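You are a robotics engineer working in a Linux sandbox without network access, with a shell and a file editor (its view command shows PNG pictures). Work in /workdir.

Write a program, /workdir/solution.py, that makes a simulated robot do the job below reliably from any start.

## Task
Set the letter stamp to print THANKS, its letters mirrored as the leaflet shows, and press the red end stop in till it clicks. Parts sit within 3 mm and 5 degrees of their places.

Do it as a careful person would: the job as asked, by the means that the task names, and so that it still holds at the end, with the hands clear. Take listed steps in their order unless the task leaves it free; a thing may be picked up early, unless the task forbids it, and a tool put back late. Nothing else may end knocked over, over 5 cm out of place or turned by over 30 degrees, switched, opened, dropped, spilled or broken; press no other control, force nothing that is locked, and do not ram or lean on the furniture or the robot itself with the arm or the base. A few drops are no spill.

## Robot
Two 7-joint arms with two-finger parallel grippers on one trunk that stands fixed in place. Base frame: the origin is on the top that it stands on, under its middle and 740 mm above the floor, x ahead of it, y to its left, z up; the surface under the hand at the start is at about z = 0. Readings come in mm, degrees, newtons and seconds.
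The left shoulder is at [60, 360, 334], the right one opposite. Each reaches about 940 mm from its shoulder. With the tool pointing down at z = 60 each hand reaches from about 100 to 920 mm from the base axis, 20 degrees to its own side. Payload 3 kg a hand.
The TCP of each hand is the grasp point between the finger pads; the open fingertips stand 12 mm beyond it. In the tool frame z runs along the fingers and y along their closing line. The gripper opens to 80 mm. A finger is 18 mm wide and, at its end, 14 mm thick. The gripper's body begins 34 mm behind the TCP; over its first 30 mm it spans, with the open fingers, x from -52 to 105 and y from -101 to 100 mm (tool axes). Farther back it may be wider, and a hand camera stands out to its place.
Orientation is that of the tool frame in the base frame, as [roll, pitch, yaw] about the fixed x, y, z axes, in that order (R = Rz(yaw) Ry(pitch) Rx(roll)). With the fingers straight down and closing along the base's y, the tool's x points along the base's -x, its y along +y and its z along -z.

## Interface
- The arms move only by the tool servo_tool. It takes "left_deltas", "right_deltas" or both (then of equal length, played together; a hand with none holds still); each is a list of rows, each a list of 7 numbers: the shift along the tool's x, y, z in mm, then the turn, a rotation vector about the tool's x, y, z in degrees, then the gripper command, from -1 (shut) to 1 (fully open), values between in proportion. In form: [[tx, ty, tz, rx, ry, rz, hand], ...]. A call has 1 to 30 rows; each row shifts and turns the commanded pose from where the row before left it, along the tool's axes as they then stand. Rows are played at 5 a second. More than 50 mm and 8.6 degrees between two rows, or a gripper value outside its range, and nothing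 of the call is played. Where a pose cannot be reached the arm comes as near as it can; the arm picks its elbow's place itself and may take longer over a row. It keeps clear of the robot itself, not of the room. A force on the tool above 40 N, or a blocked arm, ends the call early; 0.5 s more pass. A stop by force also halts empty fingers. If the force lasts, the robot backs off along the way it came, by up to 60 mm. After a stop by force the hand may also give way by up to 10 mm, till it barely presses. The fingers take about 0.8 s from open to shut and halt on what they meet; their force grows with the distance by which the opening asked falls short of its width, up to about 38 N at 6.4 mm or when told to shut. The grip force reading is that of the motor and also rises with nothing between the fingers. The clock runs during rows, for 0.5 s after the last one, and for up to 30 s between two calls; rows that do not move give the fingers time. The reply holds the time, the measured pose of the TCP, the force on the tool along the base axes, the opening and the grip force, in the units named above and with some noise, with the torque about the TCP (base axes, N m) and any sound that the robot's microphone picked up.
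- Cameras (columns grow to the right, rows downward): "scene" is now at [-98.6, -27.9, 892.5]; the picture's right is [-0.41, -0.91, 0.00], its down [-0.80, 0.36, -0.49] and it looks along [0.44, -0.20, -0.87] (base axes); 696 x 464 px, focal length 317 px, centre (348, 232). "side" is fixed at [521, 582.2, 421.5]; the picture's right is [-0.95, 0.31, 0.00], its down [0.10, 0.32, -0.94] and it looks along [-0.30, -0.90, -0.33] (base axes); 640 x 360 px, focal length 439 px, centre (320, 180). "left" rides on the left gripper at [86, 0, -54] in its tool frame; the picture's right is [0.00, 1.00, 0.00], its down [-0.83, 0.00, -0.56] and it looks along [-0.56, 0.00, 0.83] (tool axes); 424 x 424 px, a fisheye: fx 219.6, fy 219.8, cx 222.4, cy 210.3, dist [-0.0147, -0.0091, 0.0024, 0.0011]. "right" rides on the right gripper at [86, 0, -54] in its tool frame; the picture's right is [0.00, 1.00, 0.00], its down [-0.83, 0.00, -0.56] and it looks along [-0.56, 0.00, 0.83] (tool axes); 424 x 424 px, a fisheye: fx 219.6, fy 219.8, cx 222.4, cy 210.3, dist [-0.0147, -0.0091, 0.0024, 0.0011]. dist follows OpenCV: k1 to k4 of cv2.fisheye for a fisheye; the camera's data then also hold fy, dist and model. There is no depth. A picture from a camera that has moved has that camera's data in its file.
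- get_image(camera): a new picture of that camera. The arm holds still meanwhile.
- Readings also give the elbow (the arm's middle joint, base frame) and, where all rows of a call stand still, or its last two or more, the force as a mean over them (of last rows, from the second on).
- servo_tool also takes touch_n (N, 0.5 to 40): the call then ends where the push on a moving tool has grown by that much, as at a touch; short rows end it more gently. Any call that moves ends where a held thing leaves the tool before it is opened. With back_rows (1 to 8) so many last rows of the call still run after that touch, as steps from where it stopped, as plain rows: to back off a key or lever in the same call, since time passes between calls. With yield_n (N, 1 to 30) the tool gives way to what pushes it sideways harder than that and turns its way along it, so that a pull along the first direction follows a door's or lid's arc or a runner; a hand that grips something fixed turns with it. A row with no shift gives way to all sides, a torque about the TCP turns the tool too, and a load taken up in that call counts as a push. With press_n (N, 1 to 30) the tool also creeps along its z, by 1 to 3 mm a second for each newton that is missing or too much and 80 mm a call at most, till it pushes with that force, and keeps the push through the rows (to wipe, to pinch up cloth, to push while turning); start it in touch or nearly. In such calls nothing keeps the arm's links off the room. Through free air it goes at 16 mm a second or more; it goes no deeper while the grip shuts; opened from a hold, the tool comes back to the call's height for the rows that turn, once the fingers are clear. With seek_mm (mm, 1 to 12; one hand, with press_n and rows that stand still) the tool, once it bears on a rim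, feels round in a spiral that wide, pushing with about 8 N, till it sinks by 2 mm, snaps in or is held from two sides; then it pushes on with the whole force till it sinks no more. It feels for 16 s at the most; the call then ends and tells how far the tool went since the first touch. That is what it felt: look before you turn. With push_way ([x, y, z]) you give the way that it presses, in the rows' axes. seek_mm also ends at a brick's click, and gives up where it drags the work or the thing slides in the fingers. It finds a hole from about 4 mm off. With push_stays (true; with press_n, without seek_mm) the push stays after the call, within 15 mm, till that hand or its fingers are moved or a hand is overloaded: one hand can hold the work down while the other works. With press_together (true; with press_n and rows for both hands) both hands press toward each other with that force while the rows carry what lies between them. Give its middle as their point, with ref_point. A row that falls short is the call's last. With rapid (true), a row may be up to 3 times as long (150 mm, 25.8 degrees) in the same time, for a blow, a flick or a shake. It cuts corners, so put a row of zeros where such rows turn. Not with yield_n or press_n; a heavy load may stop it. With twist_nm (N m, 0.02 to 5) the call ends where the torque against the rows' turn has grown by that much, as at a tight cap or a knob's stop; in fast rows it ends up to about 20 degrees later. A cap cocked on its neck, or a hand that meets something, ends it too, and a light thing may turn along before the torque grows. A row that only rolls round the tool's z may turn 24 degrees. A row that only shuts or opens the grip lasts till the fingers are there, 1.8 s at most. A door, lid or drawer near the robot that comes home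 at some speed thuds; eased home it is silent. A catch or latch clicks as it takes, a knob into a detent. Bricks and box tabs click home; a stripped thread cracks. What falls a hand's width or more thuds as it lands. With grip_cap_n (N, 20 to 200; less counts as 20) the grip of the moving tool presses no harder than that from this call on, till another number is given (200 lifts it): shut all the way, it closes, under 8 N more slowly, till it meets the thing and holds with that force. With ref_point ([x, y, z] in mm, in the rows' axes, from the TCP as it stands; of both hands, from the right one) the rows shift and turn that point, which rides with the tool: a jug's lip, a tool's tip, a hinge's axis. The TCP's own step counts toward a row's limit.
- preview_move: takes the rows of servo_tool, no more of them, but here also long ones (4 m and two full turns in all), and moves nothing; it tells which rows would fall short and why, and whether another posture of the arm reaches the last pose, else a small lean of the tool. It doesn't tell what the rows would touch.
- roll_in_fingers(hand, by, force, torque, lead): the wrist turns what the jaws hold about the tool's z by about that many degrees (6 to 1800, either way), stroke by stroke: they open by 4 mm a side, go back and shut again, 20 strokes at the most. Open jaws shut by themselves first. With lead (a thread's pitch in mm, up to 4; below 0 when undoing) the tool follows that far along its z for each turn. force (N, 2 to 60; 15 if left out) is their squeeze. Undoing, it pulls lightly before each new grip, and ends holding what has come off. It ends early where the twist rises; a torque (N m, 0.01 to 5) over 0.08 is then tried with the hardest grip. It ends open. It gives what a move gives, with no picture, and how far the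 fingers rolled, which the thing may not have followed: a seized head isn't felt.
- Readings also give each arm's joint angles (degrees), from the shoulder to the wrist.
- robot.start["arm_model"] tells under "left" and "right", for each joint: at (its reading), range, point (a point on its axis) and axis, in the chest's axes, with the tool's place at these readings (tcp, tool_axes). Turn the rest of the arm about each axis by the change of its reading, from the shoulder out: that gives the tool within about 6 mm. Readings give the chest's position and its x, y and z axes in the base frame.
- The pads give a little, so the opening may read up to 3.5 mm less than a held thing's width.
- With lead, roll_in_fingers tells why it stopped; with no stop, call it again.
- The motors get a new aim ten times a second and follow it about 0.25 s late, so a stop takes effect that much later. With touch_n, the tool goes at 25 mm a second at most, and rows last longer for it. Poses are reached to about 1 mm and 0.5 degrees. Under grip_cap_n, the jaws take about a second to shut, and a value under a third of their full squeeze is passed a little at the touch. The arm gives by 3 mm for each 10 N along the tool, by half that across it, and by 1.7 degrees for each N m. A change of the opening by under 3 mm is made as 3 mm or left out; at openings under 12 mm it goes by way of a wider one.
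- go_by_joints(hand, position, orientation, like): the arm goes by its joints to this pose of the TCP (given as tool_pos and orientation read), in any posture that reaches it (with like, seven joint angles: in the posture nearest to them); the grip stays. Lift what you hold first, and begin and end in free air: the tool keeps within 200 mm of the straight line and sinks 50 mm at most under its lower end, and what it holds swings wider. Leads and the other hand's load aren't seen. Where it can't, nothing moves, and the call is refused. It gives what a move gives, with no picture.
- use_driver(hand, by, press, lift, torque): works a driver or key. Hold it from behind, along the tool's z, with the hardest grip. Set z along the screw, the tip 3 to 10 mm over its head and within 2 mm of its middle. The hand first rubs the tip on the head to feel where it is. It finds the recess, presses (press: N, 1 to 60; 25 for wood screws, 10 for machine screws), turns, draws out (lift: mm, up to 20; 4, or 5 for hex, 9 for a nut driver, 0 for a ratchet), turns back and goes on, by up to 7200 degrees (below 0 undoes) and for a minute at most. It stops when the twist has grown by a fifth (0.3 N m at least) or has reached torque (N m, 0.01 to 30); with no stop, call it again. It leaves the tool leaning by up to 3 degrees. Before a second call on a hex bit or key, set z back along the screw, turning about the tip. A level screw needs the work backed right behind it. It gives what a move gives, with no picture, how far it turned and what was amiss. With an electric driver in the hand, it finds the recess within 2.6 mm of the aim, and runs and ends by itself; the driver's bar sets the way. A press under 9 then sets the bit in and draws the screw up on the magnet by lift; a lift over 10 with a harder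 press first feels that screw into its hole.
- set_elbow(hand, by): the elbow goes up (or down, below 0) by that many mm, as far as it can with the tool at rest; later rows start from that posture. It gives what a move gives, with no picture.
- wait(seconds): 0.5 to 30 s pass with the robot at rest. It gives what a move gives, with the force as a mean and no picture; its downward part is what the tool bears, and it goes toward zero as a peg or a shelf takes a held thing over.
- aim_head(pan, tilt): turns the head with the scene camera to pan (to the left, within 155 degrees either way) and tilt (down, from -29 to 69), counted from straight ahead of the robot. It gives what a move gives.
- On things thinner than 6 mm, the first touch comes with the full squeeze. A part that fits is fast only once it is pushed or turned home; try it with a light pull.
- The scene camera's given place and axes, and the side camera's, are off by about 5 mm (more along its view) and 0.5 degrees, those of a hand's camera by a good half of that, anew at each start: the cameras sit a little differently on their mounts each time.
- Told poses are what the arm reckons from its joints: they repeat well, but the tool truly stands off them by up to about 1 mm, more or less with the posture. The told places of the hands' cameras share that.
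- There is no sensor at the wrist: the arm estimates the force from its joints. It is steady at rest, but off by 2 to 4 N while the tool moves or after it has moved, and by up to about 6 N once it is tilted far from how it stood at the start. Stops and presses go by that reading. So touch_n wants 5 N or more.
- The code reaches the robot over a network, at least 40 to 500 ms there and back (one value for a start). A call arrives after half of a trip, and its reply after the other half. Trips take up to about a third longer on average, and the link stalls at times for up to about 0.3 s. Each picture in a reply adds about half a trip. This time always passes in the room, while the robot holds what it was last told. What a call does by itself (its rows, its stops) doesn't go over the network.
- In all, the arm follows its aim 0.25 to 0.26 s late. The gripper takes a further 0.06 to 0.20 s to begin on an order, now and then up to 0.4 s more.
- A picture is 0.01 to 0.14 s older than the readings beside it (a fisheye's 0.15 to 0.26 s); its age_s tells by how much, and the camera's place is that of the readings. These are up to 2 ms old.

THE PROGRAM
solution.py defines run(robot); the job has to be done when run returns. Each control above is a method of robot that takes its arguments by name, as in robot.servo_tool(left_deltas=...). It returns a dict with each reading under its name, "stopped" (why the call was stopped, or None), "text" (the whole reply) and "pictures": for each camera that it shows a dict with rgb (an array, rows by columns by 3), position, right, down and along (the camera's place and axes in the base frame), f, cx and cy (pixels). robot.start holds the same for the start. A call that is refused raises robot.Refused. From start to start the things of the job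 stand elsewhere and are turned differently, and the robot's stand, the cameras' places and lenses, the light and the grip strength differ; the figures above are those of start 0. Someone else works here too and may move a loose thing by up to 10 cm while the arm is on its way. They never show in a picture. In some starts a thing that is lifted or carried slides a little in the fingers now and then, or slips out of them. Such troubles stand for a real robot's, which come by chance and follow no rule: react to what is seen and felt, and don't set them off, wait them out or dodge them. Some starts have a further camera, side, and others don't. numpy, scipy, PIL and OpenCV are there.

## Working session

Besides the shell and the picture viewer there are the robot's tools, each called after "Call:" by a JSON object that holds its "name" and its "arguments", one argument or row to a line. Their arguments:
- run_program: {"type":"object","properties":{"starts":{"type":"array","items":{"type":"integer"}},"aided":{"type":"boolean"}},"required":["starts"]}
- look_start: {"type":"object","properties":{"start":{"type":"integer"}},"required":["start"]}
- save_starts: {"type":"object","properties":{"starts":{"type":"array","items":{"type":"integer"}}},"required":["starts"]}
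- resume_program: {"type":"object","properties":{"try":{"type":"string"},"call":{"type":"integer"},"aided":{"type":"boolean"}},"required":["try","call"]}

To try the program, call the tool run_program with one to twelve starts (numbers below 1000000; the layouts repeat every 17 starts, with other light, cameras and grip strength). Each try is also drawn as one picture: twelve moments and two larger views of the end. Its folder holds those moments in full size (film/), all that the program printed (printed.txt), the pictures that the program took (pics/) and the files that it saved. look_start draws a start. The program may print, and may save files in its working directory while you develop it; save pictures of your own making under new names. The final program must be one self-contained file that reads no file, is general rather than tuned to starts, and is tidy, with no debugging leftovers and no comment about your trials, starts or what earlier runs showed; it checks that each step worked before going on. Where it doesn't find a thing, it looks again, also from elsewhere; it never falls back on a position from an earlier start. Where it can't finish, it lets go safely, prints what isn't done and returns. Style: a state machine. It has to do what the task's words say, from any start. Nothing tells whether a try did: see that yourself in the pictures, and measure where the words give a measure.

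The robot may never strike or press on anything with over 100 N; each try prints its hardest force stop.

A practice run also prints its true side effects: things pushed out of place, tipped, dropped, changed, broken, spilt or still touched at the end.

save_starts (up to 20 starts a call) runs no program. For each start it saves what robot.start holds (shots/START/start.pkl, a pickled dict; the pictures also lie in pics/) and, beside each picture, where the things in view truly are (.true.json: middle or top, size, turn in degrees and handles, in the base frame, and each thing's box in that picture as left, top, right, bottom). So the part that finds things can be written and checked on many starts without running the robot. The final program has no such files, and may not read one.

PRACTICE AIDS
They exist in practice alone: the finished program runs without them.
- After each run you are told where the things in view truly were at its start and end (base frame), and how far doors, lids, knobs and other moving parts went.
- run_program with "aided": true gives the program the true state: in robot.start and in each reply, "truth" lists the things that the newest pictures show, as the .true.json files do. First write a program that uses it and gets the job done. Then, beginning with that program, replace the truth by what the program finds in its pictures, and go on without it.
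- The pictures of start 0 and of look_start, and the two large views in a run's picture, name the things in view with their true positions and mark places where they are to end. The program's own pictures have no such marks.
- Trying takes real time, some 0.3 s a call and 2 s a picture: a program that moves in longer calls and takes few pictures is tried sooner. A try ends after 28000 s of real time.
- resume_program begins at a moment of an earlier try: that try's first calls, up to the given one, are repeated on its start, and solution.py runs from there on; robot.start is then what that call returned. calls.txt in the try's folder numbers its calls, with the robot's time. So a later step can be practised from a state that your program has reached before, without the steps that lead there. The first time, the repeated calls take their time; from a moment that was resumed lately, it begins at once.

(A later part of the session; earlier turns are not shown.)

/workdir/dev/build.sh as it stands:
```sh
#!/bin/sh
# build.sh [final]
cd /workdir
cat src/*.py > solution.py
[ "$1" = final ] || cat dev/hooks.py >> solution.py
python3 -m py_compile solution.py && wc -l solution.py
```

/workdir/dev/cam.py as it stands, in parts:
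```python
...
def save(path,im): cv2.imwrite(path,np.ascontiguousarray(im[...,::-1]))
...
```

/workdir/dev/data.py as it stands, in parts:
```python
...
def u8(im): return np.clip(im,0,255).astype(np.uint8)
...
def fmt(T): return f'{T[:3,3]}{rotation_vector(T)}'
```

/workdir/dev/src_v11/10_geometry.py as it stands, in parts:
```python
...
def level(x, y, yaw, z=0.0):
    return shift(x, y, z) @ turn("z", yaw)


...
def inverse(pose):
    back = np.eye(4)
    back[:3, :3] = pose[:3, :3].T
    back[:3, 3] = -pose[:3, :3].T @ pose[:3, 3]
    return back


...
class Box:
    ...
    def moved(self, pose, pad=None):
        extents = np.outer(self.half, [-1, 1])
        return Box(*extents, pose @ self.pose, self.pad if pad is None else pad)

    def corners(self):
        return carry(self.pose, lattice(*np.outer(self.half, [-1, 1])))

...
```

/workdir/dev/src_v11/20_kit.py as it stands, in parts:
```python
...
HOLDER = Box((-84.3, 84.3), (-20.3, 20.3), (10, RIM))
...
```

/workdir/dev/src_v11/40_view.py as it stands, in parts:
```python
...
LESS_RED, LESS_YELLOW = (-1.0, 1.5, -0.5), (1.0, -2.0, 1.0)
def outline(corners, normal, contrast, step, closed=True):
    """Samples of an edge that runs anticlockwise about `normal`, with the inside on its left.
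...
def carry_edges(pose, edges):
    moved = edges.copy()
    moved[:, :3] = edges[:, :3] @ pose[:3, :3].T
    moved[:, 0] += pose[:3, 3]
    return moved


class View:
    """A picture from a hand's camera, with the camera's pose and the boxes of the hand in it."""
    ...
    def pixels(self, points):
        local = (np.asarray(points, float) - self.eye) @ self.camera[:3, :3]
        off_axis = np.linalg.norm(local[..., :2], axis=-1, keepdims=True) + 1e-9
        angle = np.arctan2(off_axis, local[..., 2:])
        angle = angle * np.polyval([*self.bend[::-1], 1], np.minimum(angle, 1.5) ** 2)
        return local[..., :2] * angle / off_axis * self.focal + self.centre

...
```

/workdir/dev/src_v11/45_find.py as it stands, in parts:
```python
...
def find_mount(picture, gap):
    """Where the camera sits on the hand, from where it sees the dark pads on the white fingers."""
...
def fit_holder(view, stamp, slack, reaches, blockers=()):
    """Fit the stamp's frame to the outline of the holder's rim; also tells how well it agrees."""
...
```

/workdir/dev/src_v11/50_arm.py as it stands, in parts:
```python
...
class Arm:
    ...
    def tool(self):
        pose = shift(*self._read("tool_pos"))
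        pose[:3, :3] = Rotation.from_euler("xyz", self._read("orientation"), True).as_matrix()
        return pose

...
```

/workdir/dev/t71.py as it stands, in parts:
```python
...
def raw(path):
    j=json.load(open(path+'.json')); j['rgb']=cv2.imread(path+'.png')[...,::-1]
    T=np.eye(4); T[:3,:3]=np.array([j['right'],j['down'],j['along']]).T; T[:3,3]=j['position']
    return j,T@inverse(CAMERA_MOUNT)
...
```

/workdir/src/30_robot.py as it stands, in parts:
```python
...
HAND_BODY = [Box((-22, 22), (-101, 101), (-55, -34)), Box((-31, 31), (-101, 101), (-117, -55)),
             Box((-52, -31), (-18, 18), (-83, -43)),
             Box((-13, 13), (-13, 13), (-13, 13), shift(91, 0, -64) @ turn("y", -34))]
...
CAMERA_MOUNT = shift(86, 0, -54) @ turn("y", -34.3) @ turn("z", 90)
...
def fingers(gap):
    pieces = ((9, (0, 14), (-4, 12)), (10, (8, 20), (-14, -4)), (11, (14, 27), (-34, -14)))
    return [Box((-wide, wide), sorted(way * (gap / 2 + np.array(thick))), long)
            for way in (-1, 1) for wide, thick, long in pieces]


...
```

```bash
cd /workdir && python3 - <<'E'
from PIL import Image
import glob, numpy as np
out=[]
for f in sorted(glob.glob('runs/*/film.png'))+glob.glob('start0/pics/*.png')+glob.glob('look*/**/*.png',recursive=True):
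    a=np.asarray(Image.open(f).convert('RGB')).astype(int)
    m=(a[...,0]>200)&(a[...,2]>200)&(a[...,1]<70)
    if m.sum()>20:
        xs=np.where(m.any(0))[0]
        r=m[:,640:] if 'film' in f else m
        if r.sum()>10:
            ys,xs=np.where(r); out.append((max(np.ptp(xs),np.ptp(ys)),f,xs.min(),ys.min(),xs.max(),ys.max()))
for o in sorted(out,reverse=True)[:15]: print(o)
E
ls /workdir
```

```text
(np.int64(350), 'start0/pics/000_right.png', np.int64(240), np.int64(24), np.int64(423), np.int64(374))
(np.int64(335), 'runs/009_start102/film.png', np.int64(265), np.int64(605), np.int64(519), np.int64(940))
(np.int64(317), 'start0/pics/000_side.png', np.int64(34), np.int64(113), np.int64(351), np.int64(359))
(np.int64(303), 'start0/pics/000_left.png', np.int64(55), np.int64(0), np.int64(347), np.int64(303))
(np.int64(286), 'runs/003_start0/film.png', np.int64(232), np.int64(606), np.int64(491), np.int64(892))
(np.int64(226), 'start0/pics/000_scene.png', np.int64(187), np.int64(96), np.int64(413), np.int64(277))
(np.int64(205), 'runs/012_start307/film.png', np.int64(297), np.int64(600), np.int64(502), np.int64(738))
(np.int64(202), 'runs/023_start588/film.png', np.int64(223), np.int64(607), np.int64(425), np.int64(755))
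(np.int64(202), 'runs/023_start333/film.png', np.int64(224), np.int64(608), np.int64(426), np.int64(756))
(np.int64(191), 'runs/008_start103/film.png', np.int64(297), np.int64(600), np.int64(488), np.int64(738))
(np.int64(184), 'runs/006_start9/film.png', np.int64(304), np.int64(601), np.int64(488), np.int64(754))
(np.int64(181), 'runs/017_start411/film.png', np.int64(281), np.int64(600), np.int64(462), np.int64(662))
(np.int64(180), 'runs/014_start13/film.png', np.int64(266), np.int64(600), np.int64(446), np.int64(759))
(np.int64(170), 'runs/004_start0/film.png', np.int64(316), np.int64(600), np.int64(486), np.int64(745))
(np.int64(166), 'runs/005_start7/film.png', np.int64(297), np.int64(600), np.int64(463), np.int64(657))
__pycache__
dev
pics
runs
shots
solution.py
src
start0
v
```

```bash
cd /workdir; python3 - <<'E'
from PIL import Image
a=Image.open('start0/pics/000_left.png'); b=Image.open('start0/pics/000_right.png'); print(a.size)
W=Image.new('RGB',(1696,848)); W.paste(a.resize((848,848),Image.NEAREST),(0,0)); W.paste(b.resize((848,848),Image.NEAREST),(848,0)); W.save('/tmp/s0.png')
E
```

```text
(424, 424)
```

View /tmp/s0.png

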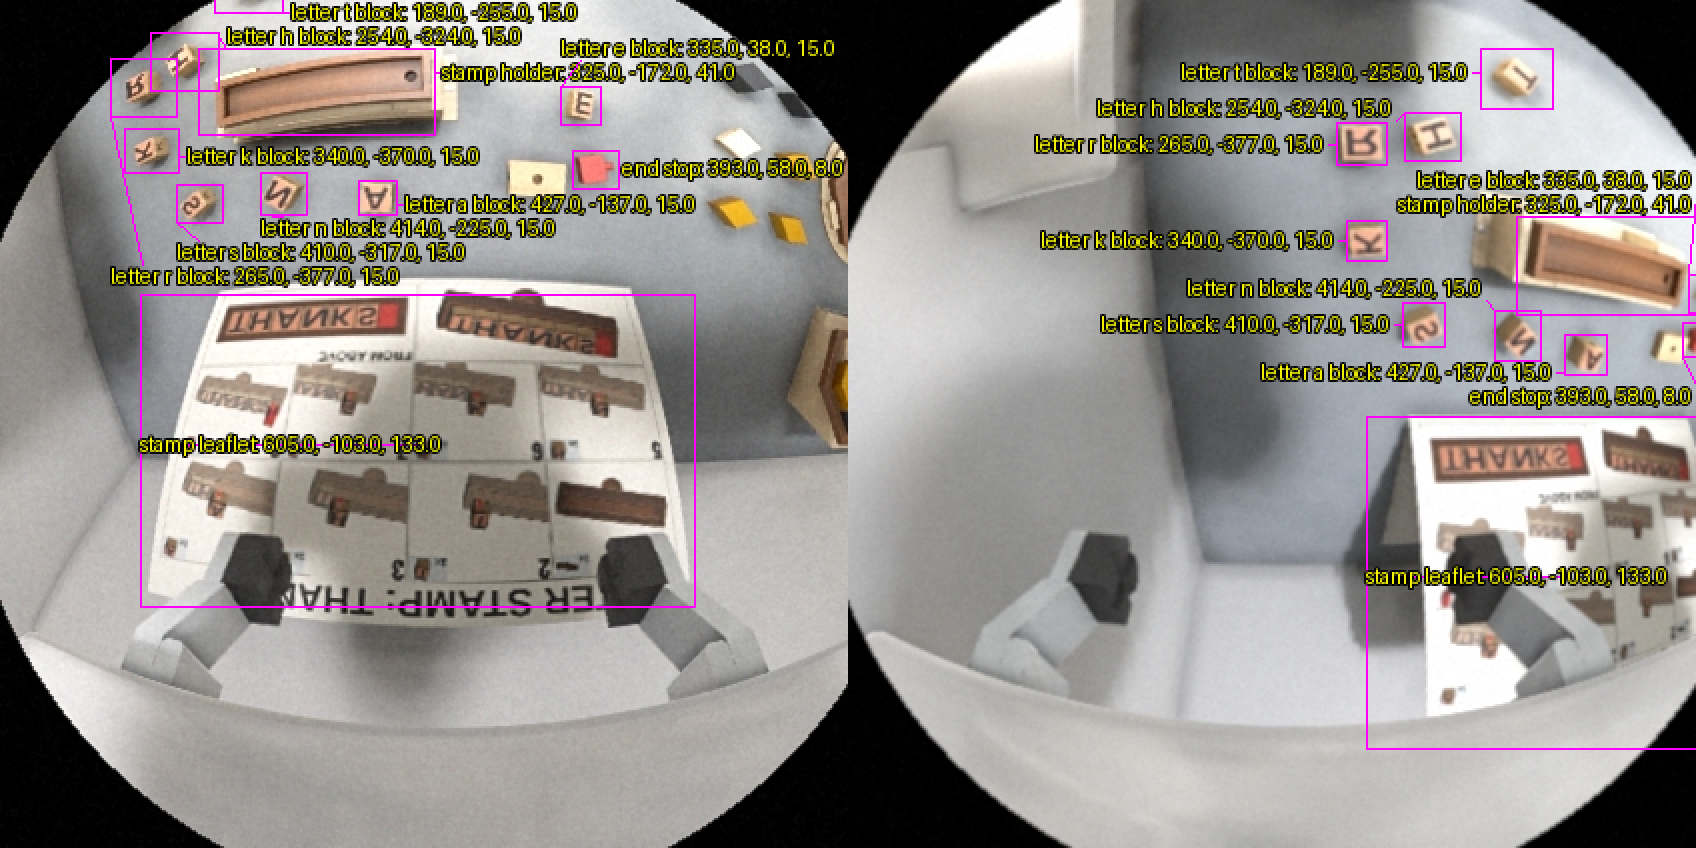

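```bash
cd /workdir && sed -n 1,140p src/45_find.py; cat src/40_view.py | sed -n 60,151p
```

```text
# ---------------------------------------------------------------- finding things

def find_mount(picture, gap):
    """Where the camera sits on the hand, from where it sees the dark pads on the white fingers."""
    edges = []
    for way in (1, -1):
        inner, outer = way * (gap / 2 + 2.5), way * (gap / 2 + 9.27)
        corners = [(9, inner, 9.27), (9, outer, 9.27), (9, outer, -4.66), (-10.1, outer, -4.66),
                   (-10.1, inner, -4.66)]
        edges += [outline(corners[:3][::-way], (1, 0, 0), LIGHTER, 1.0, closed=False),
                  outline(corners[2:][::-way], (0, 0, -1), LIGHTER, 1.0, closed=False)]
    edges = carry_edges(inverse(CAMERA_MOUNT), np.concatenate(edges))
    view, slack = View(picture, np.eye(4)), (3, 3, 5, 0.1, 0.1, 0.3)
    guess, _ = max((view.fit(shift(*offset), edges, slack, (7, 4, 2))
                    for offset in lattice((0, -5, 5), (0, -5, 5), (0, -5, 5))),
                   key=lambda fitted: fitted[1])
    error, share = view.fit(shift(*guess[:3, 3]), edges, slack)
    return CAMERA_MOUNT @ inverse(error), share


def find_pattern(views, tint, inside, outside, area, yaws, cell=4.0):
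    """The level pose at which the points `inside` have a tint and those `outside` have not.

    Returns the pose, within the x and y ranges of `area`, and a score of up to 1.
    """
    margin = int(np.linalg.norm(outside[:, :2], axis=1).max() / cell) + 2
    xs, ys = (np.arange(low - margin * cell, high + margin * cell, cell) for low, high in area)
    layers = {}
    for z in {*inside[:, 2], *outside[:, 2]}:
        points = lattice(xs, ys, [z]).reshape(len(xs), len(ys), 3)
        seen = np.array([view.shows(points) for view in views])
        tints = np.array([view.sample(view.pixels(points), tint(view)) for view in views])
        layers[z] = ((tints - 0.5) * seen).sum(0) / np.maximum(seen.sum(0), 1)

    def mean_at(points, yaw):
        total = 0
        for (i, j, _), z in zip(np.round(carry(turn("z", yaw), points) / cell).astype(int),
                                points[:, 2]):
            total = total + layers[z][margin + i:i - margin, margin + j:j - margin]
        return total / len(points)

    scores = np.array([mean_at(inside, yaw) - mean_at(outside, yaw) for yaw in yaws])
    k, i, j = np.unravel_index(cv2.GaussianBlur(scores, (3, 3), 0).argmax(), scores.shape)
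    return level(xs[margin + i], ys[margin + j], yaws[k]), scores[k, i, j]


def fit_holder(view, stamp, slack, reaches, blockers=()):
    """Fit the stamp's frame to the outline of the holder's rim; also tells how well it agrees."""
    edges = outline(HOLDER.corners()[[1, 5, 7, 3]], (0, 0, 1), LESS_RED, 2.5)
    placed = carry_edges(stamp, edges)
    averted = ((view.eye - placed[:, 0]) * placed[:, 2]).sum(1) < 0
    seen = view.shows(placed[:, 0], blockers)
    return view.fit(stamp, edges[averted & seen], slack, reaches)


def find_holder(views, area):
    """The stamp's frame, roughly and but for a half turn, with a score."""
    inside = lattice(span(-80, 80, 10), (-16, 0, 16), [RIM])
    outside = np.concatenate([lattice(span(-80, 80, 16), (-30, 30), [RIM]),
                              lattice((-93, 93), span(-16, 16, 6), [RIM])])
    return find_pattern(views, lambda view: view.brown, inside, outside, area, np.arange(0, 180, 5))


def orient_holder(view, stamp):
    """Of the frame and its half turn, the one that has the dark peg hole where it belongs."""
    def brightness(pose):
        spots = lattice(PEG_HOLE + span(-3, 3, 1), span(-3, 3, 1), [SLOT_FLOOR])
        return np.percentile(view.sample(view.pixels(carry(pose, spots)), view.light), 25)

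    return min(stamp, stamp @ turn("z", 180), key=brightness)


def find_leaflet(views, stamp):
    """The leaflet's frame, from the two brown pictures along its lower edge, with a score."""
    inside = np.concatenate([lattice(span(16, 188, 14), (34, 50, 66), [0]),
                             lattice(span(-172, -24, 14), (50, 66), [0]),
                             lattice(span(-80, -24, 14), [34], [0])])
    outside = np.concatenate([lattice(span(10, 190, 15), (18, 82), [0]),
                              lattice(span(-180, -130, 12), [18], [0]),
                              lattice((-194, -187, -8, 2, 200, 206), (34, 50, 66), [0])])
    corners = carry(stamp, lattice((-260, 260), (70, 320), [0]))[:, :2]
    return find_pattern(views, lambda view: view.warm, carry(SHEET, inside), carry(SHEET, outside),
                        list(zip(corners.min(0), corners.max(0))),
                        heading_of(stamp) + np.arange(-35, 35.1, 1.25))


def find_spots(view, stamp, blockers, cell=3.0):
    """Middles of the wooden or red patches on the table below the camera.

    In bright light bare wood burns out to a pale yellow; it is then told by outshining the table.
    """
    reach = 1.25 * view.eye[2]
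    steps = np.arange(-reach, reach, cell)
    points = lattice(view.eye[0] + steps, view.eye[1] + steps, [HALF_HEIGHT])
    points = points.reshape(len(steps), len(steps), 3)
    pixels = view.pixels(points)
    tint, light, hue = (view.sample(pixels, image) for image in (view.warm, view.light, view.hue))
    shine = cv2.morphologyEx(light, cv2.MORPH_TOPHAT, np.ones((15, 15)))
    tint[(light > 230) & (shine > 40) & (hue < -0.025)] = 1
    warm = tint > 0
    tint[warm] *= (view.shows(farther(view.eye, points[warm]), blockers)
                   & (WORK_AREA.moved(stamp).distance(points[warm]) < 0)
                   & (NEIGHBOURS.moved(stamp).distance(points[warm]) > 10))
    tint = cv2.GaussianBlur(cv2.morphologyEx(tint, cv2.MORPH_CLOSE, np.ones((3, 3))), (0, 0), 2.6)
    spots = points[(tint == cv2.dilate(tint, np.ones((9, 9)))) & (tint > 0.3)]
    return spots[np.linalg.norm(spots[:, :2] - view.eye[:2], axis=1) < reach - 25]


def farther(eye, points):
    """Where the lines of sight through some points meet the table."""
    return eye + (points - eye) * (eye[2] / np.maximum(eye[2] - points[..., 2:], 1))


GLYPH_SCALE, GLYPH_MIDDLE = 8, 160
GLYPH_MAPS = {letter: cv2.fillPoly(np.zeros((2 * GLYPH_MIDDLE + 1,) * 2, np.uint8),
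                                   [np.int32(np.round(ring * GLYPH_SCALE + GLYPH_MIDDLE))
                                    for ring in rings], 1) for letter, rings in GLYPHS.items()}


def draw_face(part, eye, points):
    """How light a block's face is along lines of sight, and which of them meet the face."""
    rays = points - eye
    dark = np.zeros(len(points), bool)
    for z in (TYPE_FACE, (TYPE_FACE + TYPE_FOOT) / 2, TYPE_FOOT):
        hits = eye[:2] + rays[:, :2] * (z - eye[2]) / np.minimum(rays[:, 2:], -1e-3)
        cells = np.clip(hits * GLYPH_SCALE + GLYPH_MIDDLE + 0.5, 0, 2 * GLYPH_MIDDLE).astype(int)
        dark |= GLYPH_MAPS[part.name][cells[:, 1], cells[:, 0]] > 0
    return ~dark, dark | (np.abs(hits) < part.body.half[:2] - 1.2).all(1)


def draw_shape(part, eye, points):
    """The hue that a part shows along lines of sight, and which of them pass near it."""
    beyond = eye + 2 * (points - eye)
    body, extra, near = (box.hides(eye, beyond) for box in (
        part.body, part.extra, part.bounds.moved(np.eye(4), 8 if part.name == STOP else 3)))
    if part.name == STOP:
        return body | extra, near
    rubber = extra & (~body | (eye[2] > WOOD_TOP))
    return np.where(rubber, 0.8, -1.0 * body) * draw_face(part, eye, points)[0], near

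        self.hue = np.clip(red - 2 * green + blue, -0.2, 0.2)  # low on wood, high on rubber
        self.brown = np.clip((red - green - 0.12) / 0.1, 0, 1)
        self.crimson = np.clip((red - green - 1.5 * (green - blue) - 0.14) / 0.2, 0, 1)

    def pixels(self, points):
        local = (np.asarray(points, float) - self.eye) @ self.camera[:3, :3]
        off_axis = np.linalg.norm(local[..., :2], axis=-1, keepdims=True) + 1e-9
        angle = np.arctan2(off_axis, local[..., 2:])
        angle = angle * np.polyval([*self.bend[::-1], 1], np.minimum(angle, 1.5) ** 2)
        return local[..., :2] * angle / off_axis * self.focal + self.centre

    def shows(self, points, boxes=()):
        """Which points lie in the picture, hidden neither by the hand nor by `boxes`."""
        pixels = self.pixels(points)
        seen = ((pixels > 4) & (pixels < self.size - 5)).all(-1)
        seen &= np.linalg.norm(pixels - self.centre, axis=-1) < 0.97 * self.focal[0]
        for box in [*self.screens, *boxes]:
            seen &= ~box.hides(self.eye, points)
        return seen

    def sample(self, pixels, image=None):
        image = self.rgb if image is None else image
        rows = np.asarray(pixels, np.float32).reshape(-1, pixels.shape[-2], 2)
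        values = cv2.remap(image, rows, None, cv2.INTER_LINEAR, borderMode=cv2.BORDER_REPLICATE)
        return values.reshape(pixels.shape[:-1] + image.shape[2:])

    def evened(self, point):
        """The picture's brightness, with shadows toned down but not the print near a point."""
        size = min(int(10 * self.focal[0] / np.linalg.norm(point - self.eye)) | 1, 31)
        around = cv2.morphologyEx(self.light, cv2.MORPH_CLOSE,
                                  cv2.getStructuringElement(cv2.MORPH_ELLIPSE, (size, size)))
        return self.light * (128 / (around + 5)) ** 0.7

    def find_edges(self, pose, edges, reach):
        """Search across each edge sample: where the edge lies, its normal and its strength."""
        points = carry(pose, edges[:, 0])
        pixels = self.pixels(points)
        along, out = (self.pixels(points + 0.2 * edges[:, k] @ pose[:3, :3].T) - pixels
                      for k in (1, 2))
        along = unit(along)
        normal = unit(out - along * (out * along).sum(1, keepdims=True))
        steps = np.arange(-reach - 1, reach + 1.1, 0.5)
        line = pixels[:, None] + steps[:, None] * normal[:, None]
        colours = np.mean([self.sample(line + k * along[:, None]) for k in (-0.8, 0, 0.8)], 0)
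        slope = np.linalg.norm(colours[:, 2:] - colours[:, :-2], axis=2)
        logs = np.einsum("nsc,nc->ns", np.log(colours + 8), edges[:, 3])
        fitting = np.clip((logs[:, 2:] - logs[:, :-2]) / 0.03, 0, 1)
        fitting[~edges[:, 3].any(1)] = 1
        merit = np.sqrt(slope) * fitting * np.exp(-0.5 * (steps[1:-1] / reach) ** 2)
        merit[:, 1:-1] *= (slope[:, 1:-1] >= slope[:, :-2]) & (slope[:, 1:-1] >= slope[:, 2:])
        peak = merit[:, 1:-1].argmax(1) + 1
        index = np.arange(len(peak))
        before, top, after = (slope[index, peak + k] for k in (-1, 0, 1))
        fine = 0.25 * (after - before) / np.maximum(2 * top - before - after, 1e-3)
        offset = steps[peak + 1] + np.clip(fine, -0.5, 0.5)
        strength = np.clip(top / 15, 0, 1) * fitting[index, peak] * (merit[index, peak] > 0)
        return pixels + offset[:, None] * normal, normal, strength

    def fit(self, pose, edges, slack, reaches=(4, 2.5, 1.5)):
        """Move a pose, along and about its own axes, till its edges lie on the picture's.

        `slack` tells how far it may be off in each of the six. Returns the pose and the share
        of the edges that agree.
        """
        if len(edges) < 8:
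            return pose, 0.0
        free = np.flatnonzero(slack)
        basis = np.diag(np.asarray(slack, float))[free]
        amounts = np.zeros(len(free))

        def moved(amounts):
            step = amounts @ basis
            return pose @ shift(*step[:3]) @ spin(step[3:])

        def misses(amounts):
            return ((self.pixels(carry(moved(amounts), edges[:, 0])) - found) * normal).sum(1)

        for reach in reaches:
            found, normal, strength = self.find_edges(moved(amounts), edges, reach)
            miss = misses(amounts)
            slopes = np.stack([(misses(amounts + 0.01 * axis) - miss) / 0.01
                               for axis in np.eye(len(free))], 1)
            change = np.zeros(len(free))
            for tolerance in np.geomspace(reach, max(0.5, reach / 4), 6):
                weight = strength / (1 + ((miss + slopes @ change) / tolerance) ** 2)
                weighed = slopes.T * weight
                change = -np.linalg.solve(weighed @ slopes + np.eye(len(free)),
                                          weighed @ miss + amounts)
            amounts = amounts + change
        return moved(amounts), float(np.mean((np.abs(misses(amounts)) < 1) & (strength > 0.25)))
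```

```bash
cd /workdir && cat > dev/t72.py <<'E'
# how firmly the views near the slot fix the stamp along the slot
exec(open('dev/t71.py').read().split("if __name__")[0])
d='runs/031_start656'; hx,hy=325,-472
M={s:find_mount(raw(f'{d}/pics/{n}_{s}')[0],80.) for n,s in (('001','left'),('002','right'))}
for s in M: print(s,M[s][1],fmt(inverse(CAMERA_MOUNT)@M[s][0]))
def V(n,gap=40):
    side=n.split('_')[1]; j,tool=raw(f'{d}/pics/{n}')
    return View(j,tool@M[side][0],[b.moved(tool,.7) for b in HAND_BODY[:2]+fingers(gap)])
v=V('014_left',82); b,sh=fit_holder(v,level(hx,hy,-90),(5,5,0,0,0,3),(5,3,2,1.5)); print('first fit',v.eye.round(),fmt(b),sh)
ims=[]
for n in ('055_right','065_right','087_right','096_right','115_right','125_right','141_right','150_right','172_right','201_right'):
    v=V(n); out=[]
    for off in (-4,-2,0,2,4):
        st,sh=fit_holder(v,level(hx,hy+off,-90),(1,1,.4,0,0,.3),(4,2.5,1.5)); out.append(f'{st[1,3]-hy:5.1f}({sh:.2f})')
    print(n,v.eye.round(),*out)
    im=cv2.resize(u8(v.rgb),None,fx=2,fy=2,interpolation=cv2.INTER_CUBIC)
    e=carry_edges(level(hx,hy,-90),outline(HOLDER.corners()[[1,5,7,3]],(0,0,1),LESS_RED,2.5))
    for p in v.pixels(e[:,0]): cv2.circle(im,tuple(np.int32(p*2+.5)),1,(0,255,0),-1)
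    ims.append(im)
cv2.imwrite('/tmp/a.png',np.vstack([np.hstack(ims[0:2]),np.hstack(ims[2:4])])[...,::-1])
E
python3 dev/t72.py
```

```text
left 0.9886363636363636 [ 0.07  3.26 -0.75][ 0.   -0.01 -0.37]
right 0.9886363636363636 [ 4.01 -1.1  -8.44][-0.   -0.01 -0.11]
first fit [ 325. -461.  401.] [ 327.16 -471.85    0.  ][ -0.    -0.   -90.12] 0.9216867469879518
055_right [ 332. -493.  239.]  -6.3(0.67)   0.3(0.72)   0.7(0.75)   1.0(0.71)   1.7(0.74)
065_right [ 329. -492.  238.]  -4.2(0.78)   1.1(0.97)   1.4(0.99)   1.4(0.98)   1.5(0.98)
087_right [ 331. -435.  213.]  -2.0(0.75)   0.3(0.80)   0.5(0.78)   0.6(0.78)   3.4(0.67)
096_right [ 330. -434.  213.]  -5.1(0.83)   0.3(0.97)   0.4(0.97)   0.4(0.96)   0.5(0.96)
115_right [ 329. -428.  228.]  -6.1(0.52)   0.9(0.67)   1.0(0.67)   1.1(0.67)   1.2(0.67)
125_right [ 330. -429.  227.]  -2.0(0.79)   0.3(0.89)   0.4(0.88)   0.5(0.87)   3.9(0.76)
141_right [ 331. -404.  228.]  -4.7(0.67)   0.7(0.71)   0.7(0.71)   0.8(0.67)   2.8(0.58)
150_right [ 329. -403.  229.]  -4.4(0.90)   0.8(0.95)   0.9(0.95)   1.0(0.89)   1.1(0.88)
172_right [ 158. -663.  149.]  -4.0(0.00)  -2.0(0.00)   0.0(0.00)   2.0(0.00)   4.0(0.00)
201_right [ 330. -378.  227.]  -4.0(0.87)  -2.0(0.88)   0.0(0.90)   2.0(0.90)   4.0(0.87)
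```

View /tmp/a.png

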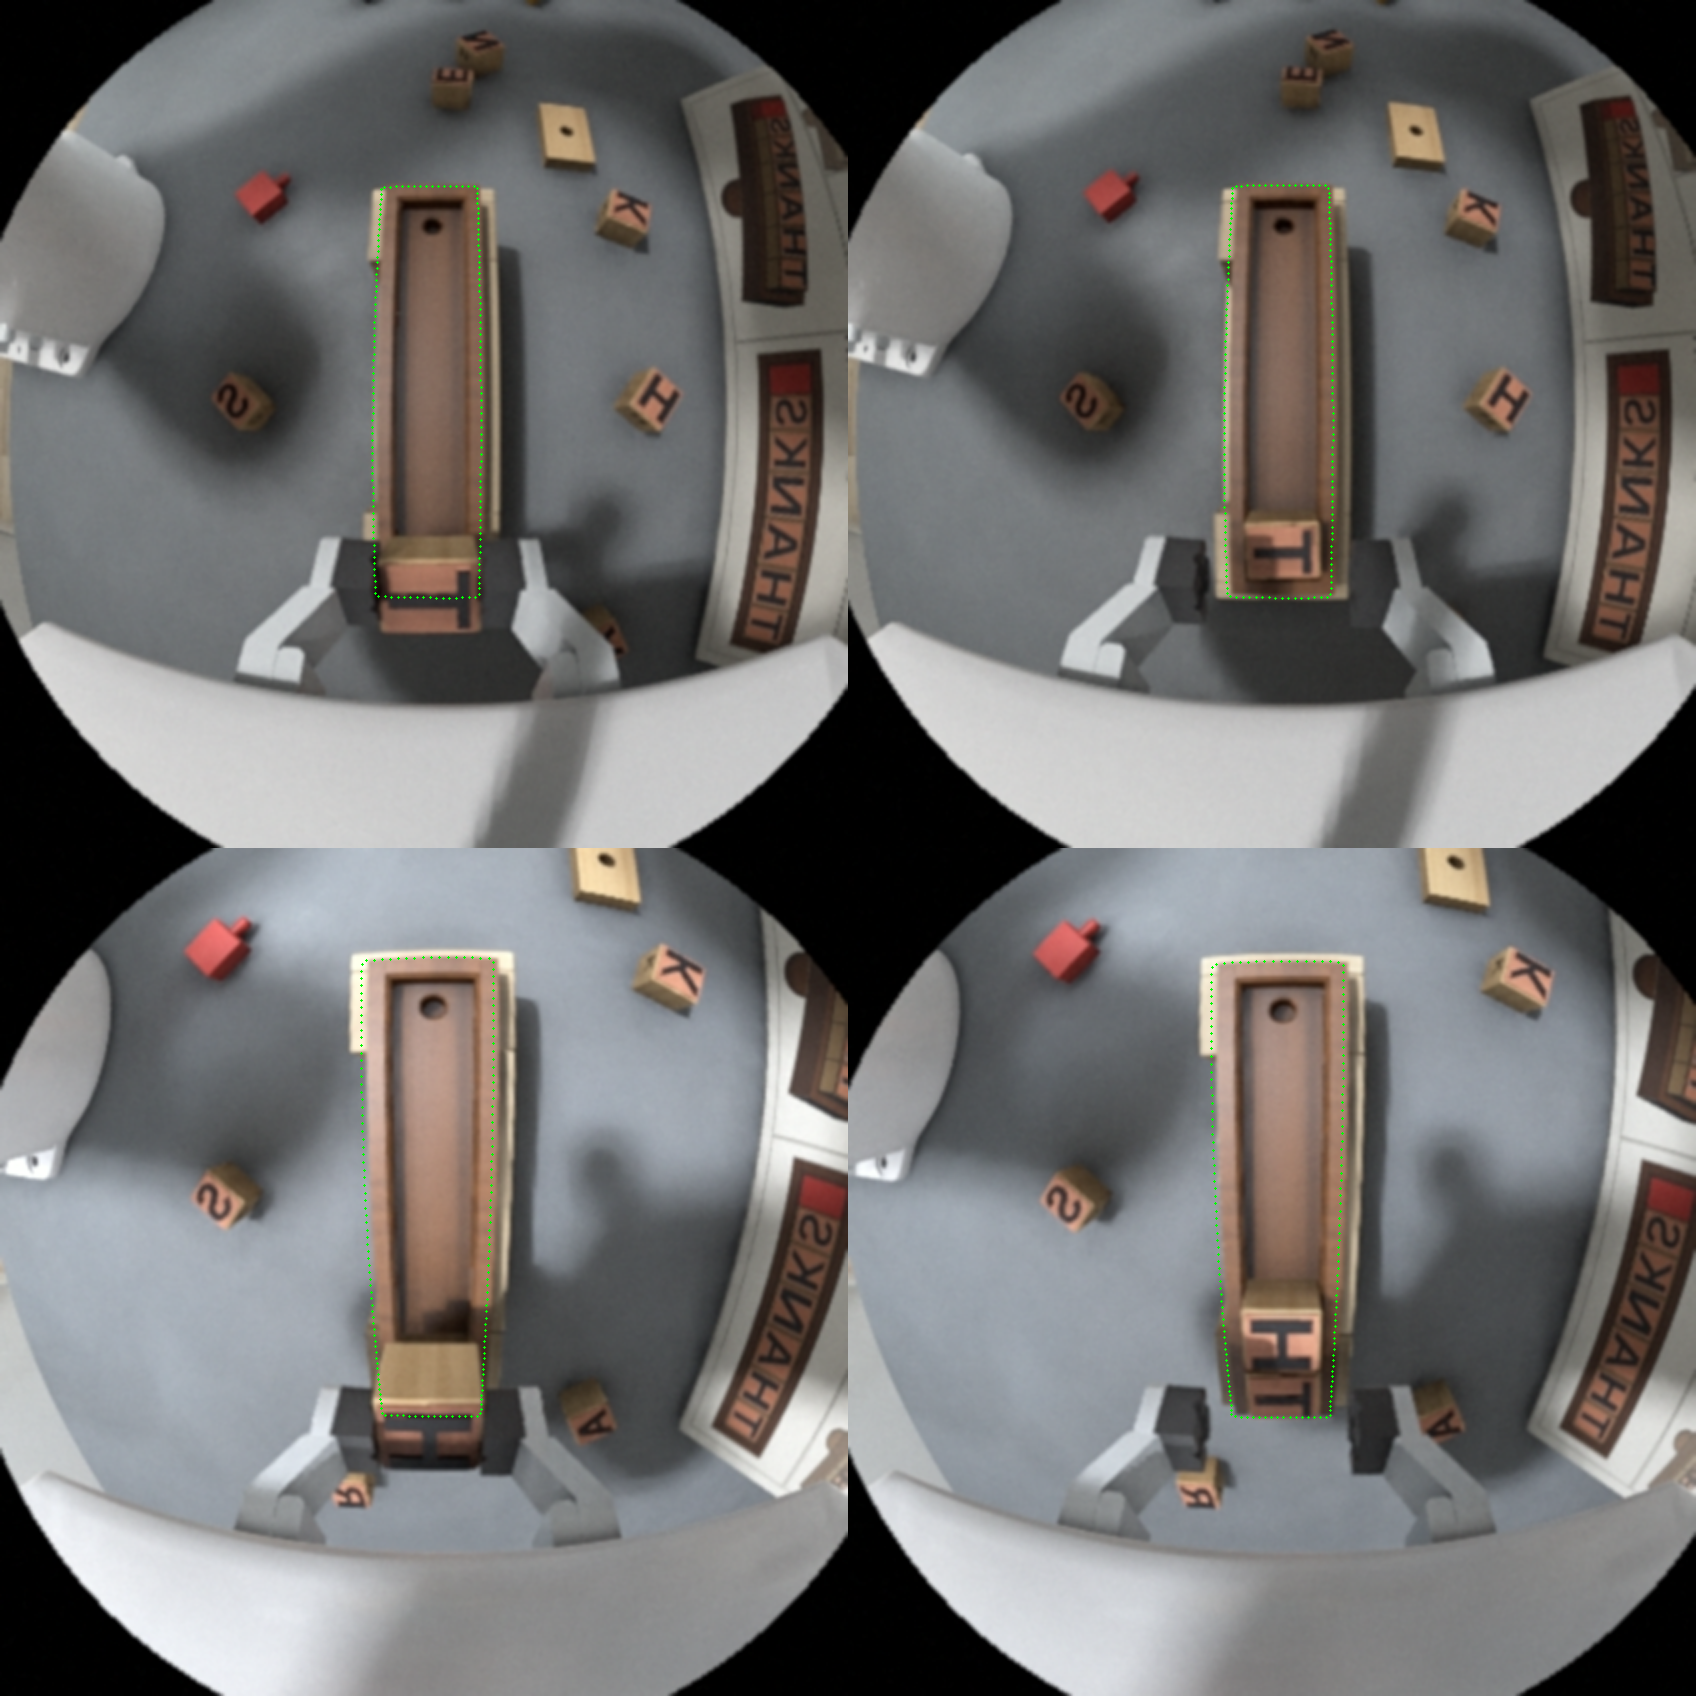

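```bash
cd /workdir; dev/build.sh
```

```text
2246 solution.py
```

Call:
{"name": "run_program", "arguments": {
  "starts": [656]
}}

```text
start 656: the program ran to its end; ended at 469 s after 284 calls; force stops 0; side effects: none; picture: runs/032_start656/film.png
truly, at the start (base frame, mm): letter t block middle [161.0, -576.0, 15.0], turned -126.0 degrees; letter h block middle [444.0, -475.0, 15.0], turned -37.0 degrees; letter a block middle [418.0, -612.0, 15.0], turned 117.0 degrees; letter n block middle [355.0, -218.0, 15.0], turned -58.0 degrees; letter k block middle [439.0, -364.0, 15.0], turned 73.0 degrees; letter s block middle [219.0, -476.0, 15.0], turned 47.0 degrees; end stop middle [217.0, -340.0, 8.0], turned 40.0 degrees; gold diamond middle [410.0, -87.0, 13.0], turned -96.0 degrees; letter r block middle [265.0, -677.0, 15.0], turned -86.0 degrees; gold diamond middle [410.0, -2.0, 13.0], turned -111.0 degrees; beige diamond middle [335.0, -87.0, 8.0], turned -83.0 degrees; gold diamond middle [335.0, -2.0, 13.0], turned -101.0 degrees; sample mosaic middle [567.0, 148.0, 68.0], turned -90.0 degrees; black diamond middle [260.0, -87.0, 17.0], turned -88.0 degrees; letter e block middle [335.0, -262.0, 15.0], turned -96.0 degrees; black diamond middle [260.0, -2.0, 17.0], turned -97.0 degrees
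truly, at the end (base frame, mm): letter t block middle [325.0, -539.0, 79.0], turned -90.0 degrees; letter h block middle [325.0, -517.0, 79.0], turned -90.0 degrees; letter a block middle [325.0, -492.0, 79.0], turned -90.0 degrees; letter n block middle [325.0, -466.0, 79.0], turned -90.0 degrees; letter k block middle [325.0, -443.0, 79.0], turned -90.0 degrees; letter s block middle [325.0, -422.0, 79.0], turned -90.0 degrees; end stop middle [325.0, -403.0, 71.0], turned 90.0 degrees
The letter T is in the slot.
The letter H is in the slot.
The letter A is in the slot.
The letter N is in the slot.
The letter K is in the slot.
The letter S is in the slot.
The end stop is in the slot.
Done: the stamp is set to THANKS and its end stop has clicked.
```

```bash
cd /workdir && grep -n "^AIM\|^LOWER\|^CLOSE_UP\|^CHECK_ROW\|inslot\|hold change\|holder \|^INSPECT" runs/032_start656/trace.txt | cut -c1-120 | head -90; grep -n "^AIM" -A22 runs/032_start656/trace.txt | head -50 | cut -c1-170
```

```text
15:  holder [ 326.4 -472.     0. ] -90.03 share 0.97
56:AIM cpu10
59:  hold change T [-0.4 -0.1  1.1][-0.2 -0.1 -0. ]
60:  holder [ 324.5 -471.5    0.2] -89.91 share 0.86
61:LOWER cpu11
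65:CLOSE_UP cpu11
69:CHECK_ROW cpu11
72:  holder [ 324.6 -471.5    0.1] -89.94 share 0.95
75:  inslot T [ 0.4 -0.1 -0.6][-0.5  0.1  0.2]
96:AIM cpu17
99:  hold change H [ 0.6 -0.  -0.9][-0.1  0.6  0.1]
100:  holder [ 324.8 -471.9    0.1] -89.88 share 0.75
101:LOWER cpu17
105:CLOSE_UP cpu17
109:CHECK_ROW cpu17
112:  holder [ 324.8 -471.8    0.2] -89.80 share 0.81
114:  inslot H [-0.1  0.  -1. ][-0.3 -0.3  0. ]
136:AIM cpu22
139:  hold change A [-0.7  0.  -0.3][-0.  -1.3  0.1]
140:  holder [ 324.4 -471.8   -0. ] -90.04 share 0.93
141:LOWER cpu23
145:CLOSE_UP cpu23
149:CHECK_ROW cpu23
152:  holder [ 324.5 -471.6    0. ] -90.09 share 0.97
155:  inslot A [-0.2  0.1 -0.5][-0.  -0.1  0.2]
180:AIM cpu29
183:  hold change N [-0.2 -0.1 -0.7][ 0.  -0.4 -0.2]
184:  holder [ 325.9 -472.     0.2] -89.95 share 0.98
185:LOWER cpu29
189:CLOSE_UP cpu29
193:CHECK_ROW cpu29
196:  holder [ 325.9 -472.2    0.2] -89.99 share 0.98
198:  inslot N [-0.   0.  -0.7][ 0.  -0.2 -0. ]
252:AIM cpu39
255:  hold change K [ 0.1 -0.1 -0.4][-0.1  0.4 -0. ]
256:  holder [ 324.1 -472.1    0.1] -89.79 share 0.83
257:LOWER cpu39
261:CLOSE_UP cpu39
265:CHECK_ROW cpu39
268:  holder [ 324.  -472.1    0.1] -89.96 share 0.89
271:  inslot K [ 0.4 -0.2 -0.7][0.1 0.5 0.3]
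331:AIM cpu48
334:  hold change S [ 0.1 -0.1  0.3][-0.2 -0.1  0.1]
335:  holder [ 323.8 -472.1    0.2] -89.91 share 0.89
336:LOWER cpu48
340:CLOSE_UP cpu48
344:CHECK_ROW cpu48
347:  holder [ 324.1 -472.1    0.1] -89.80 share 0.89
350:  inslot S [ 0.3 -0.1 -0.6][-0.5 -1.   0.2]
407:AIM cpu55
410:  hold change end stop [-0.7 -0.2  0.8][-0.1  0.1  0.1]
411:  holder [ 326.  -472.     0.1] -89.79 share 0.94
412:LOWER cpu55
420:CHECK_ROW cpu55
423:  holder [ 326.2 -471.8    0.1] -90.02 share 0.92
424:  inslot end stop [0. 0. 0.][0. 0. 0.]
431:  holder [ 326.4 -471.3    0.1] -90.07 share 0.99
446:INSPECT cpu56
451:  holder [ 326.  -471.7    0.1] -90.07 share 0.99
454:  inslot T [-0.   0.  -0.1][ 0.   0.  -0.1]
456:  inslot H [ 0.1  0.1 -0.3][-0.2  0.1  0.1]
459:  inslot A [-0.   0.1  0.1][-0.1 -0.1 -0. ]
461:  inslot N [-0.3 -0.1 -0.3][ 0.2 -0.  -0.1]
464:  inslot K [-0.2 -0.2 -0.3][0.2 0.2 0. ]
467:  inslot S [-0.8  0.2  0. ][-0.1  0.1  0. ]
468:  inslot end stop [0. 0. 0.][0. 0. 0.]
56:AIM cpu10
57-   #42 t66 r [ 326.4 -537.2  136.8] rel[ 65.2   0.  136.8] h90 t36 gap25.3 F[-1.   1.7 -0.8] q[46, 56, -90, 148, 66, 98, -6]  
58-   look 6 (call 43)
59-  hold change T [-0.4 -0.1  1.1][-0.2 -0.1 -0. ]
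60-  holder [ 324.5 -471.5    0.2] -89.91 share 0.86
61-LOWER cpu11
62-   #44 t68 r [ 324.8 -533.1  127.8] rel[ 61.6   0.2 127.8] h90 t36 gap25.3 F[-1.9  1.9  0.9] q[46, 56, -89, 149, 67, 96, -6]  
63-   #45 t70 r [ 324.6 -533.2  104.8] rel[ 61.7   0.  104.8] h90 t36 gap25.3 F[-1.1 -0.5  0.5] q[43, 56, -84, 148, 70, 94, -8]  
64-   #46 t72 r [ 324.7 -533.3   92.3] rel[61.8  0.1 92.3] h90 t36 gap25.3 F[-1.1  2.4  3.4] q[42, 56, -82, 148, 71, 93, -8]  
65-CLOSE_UP cpu11
66-   #47 t74 r [ 324.8 -537.1   92.2] rel[65.6  0.2 92.2] h90 t36 gap25.3 F[-2.7  3.5  3.7] q[41, 57, -82, 147, 71, 94, -9]  
67-   #48 t75 r [ 324.8 -537.2   92.2] rel[65.7  0.2 92.2] h90 t36 gap37.4 F[-2.5  2.4 -0.5] q[41, 57, -82, 147, 71, 94, -9]  
68-   #49 t76 r [ 324.6 -537.5  136.2] rel[ 66.    0.  136.2] h90 t36 gap37.4 F[-1.2  0.6 -1. ] q[46, 55, -90, 148, 65, 97, -6]  
69-CHECK_ROW cpu11
70-   #50 t77 r [ 324.7 -537.6  136.1] rel[ 66.1   0.1 136.1] h90 t36 gap37.4 F[-0.9  0.4 -0.9] q[46, 55, -90, 148, 65, 97, -6]  
71-   look 7 (call 51)
72-  holder [ 324.6 -471.5    0.1] -89.94 share 0.95
73-    refine T 0.89->0.89
74-    refine T 0.66->0.67
75-  inslot T [ 0.4 -0.1 -0.6][-0.5  0.1  0.2]
76-CHOOSE cpu11
77-  plan H right slot tilt 12 [ 444.1 -474.3   12. ] -36 up [0. 0. 1.] -> [ 324.7 -516.9   90.6] 12
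78-APPROACH cpu14
--
96:AIM cpu17
97-   #65 t102 r [ 325.1 -516.7  135.6] rel[ 45.2   0.4 135.6] h90 t12 gap25.3 F[-0.6  1.1  0.4] q[-25, -14, -9, 168, 14, 34, 44]  
98-   look 9 (call 66)
99-  hold change H [ 0.6 -0.  -0.9][-0.1  0.6  0.1]
100-  holder [ 324.8 -471.9    0.1] -89.88 share 0.75
101-LOWER cpu17
102-   #67 t104 r [ 324.4 -511.9  127.4] rel[ 40.   -0.5 127.4] h90 t11 gap25.3 F[-2.3 -0.3 -0.9] q[-25, -13, -8, 169, 15, 31, 44]  
103-   #68 t106 r [ 324.6 -511.4  105.2] rel[ 39.5  -0.3 105.2] h90 t11 gap25.3 F[-0.2  0.2  0.6] q[-22, -8, -9, 169, 19, 26, 41]  
104-   #69 t108 r [ 325.1 -512.5   91.6] rel[40.6  0.2 91.6] h90 t11 gap25.3 F[ 0.2  0.3 -1. ] q[-21, -4, -9, 168, 23, 23, 38]  
105-CLOSE_UP cpu17
106-   #70 t110 r [ 324.8 -515.8   91.4] rel[43.9 -0.1 91.4] h90 t11 gap25.3 F[-0.7 -0.2 -0.8] q[-22, -4, -10, 168, 23, 24, 37]  
107-   #71 t111 r [ 324.8 -515.7   91.3] rel[43.8 -0.1 91.3] h90 t11 gap37.4 F[-0.8 -0.3 -0.8] q[-22, -4, -10, 168, 23, 24, 37]  
108-   #72 t112 r [ 324.7 -515.7  136.7] rel[ 43.8  -0.2 136.7] h90 t11 gap37.4 F[-0.7  0.3 -0.3] q[-25, -15, -8, 168, 13, 33, 45]  
109-CHECK_ROW cpu17
110-   #73 t113 r [ 324.8 -515.8  136.6] rel[ 43.9  -0.1 136.6] h90 t11 gap37.4 F[-0.9  0.5 -0.7] q[-25, -15, -8, 168, 13, 33, 45]  
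111-   look 10 (call 74)
112-  holder [ 324.8 -471.8    0.2] -89.80 share 0.81
113-    refine H 0.97->0.96
114-  inslot H [-0.1  0.  -1. ][-0.3 -0.3  0. ]
115-CHOOSE cpu17
116-  plan A right slot tilt 0 [ 418.2 -612.6   12. ] 116 up [0. 0. 1.] -> [ 324.8 -491.8   89. ] 0
117-APPROACH cpu20
118-   #75 t118 r [ 418.7 -612.9  124.7] rel[141.5  93.5 124.7] h116 t0 gap37.4 F[-0.4 -1.1  0.3] q[-25, 5, -10, 149, 2, 26, 27]  
--
136:AIM cpu22
137-   #87 t138 r [ 324.9 -492.1  134. ] rel[ 20.3   0.1 134. ] h-90 t0 gap25.3 F[ 0.7  2.1 -1.5] q[-89, -64, 84, 168, 78, 66, -166]  
```

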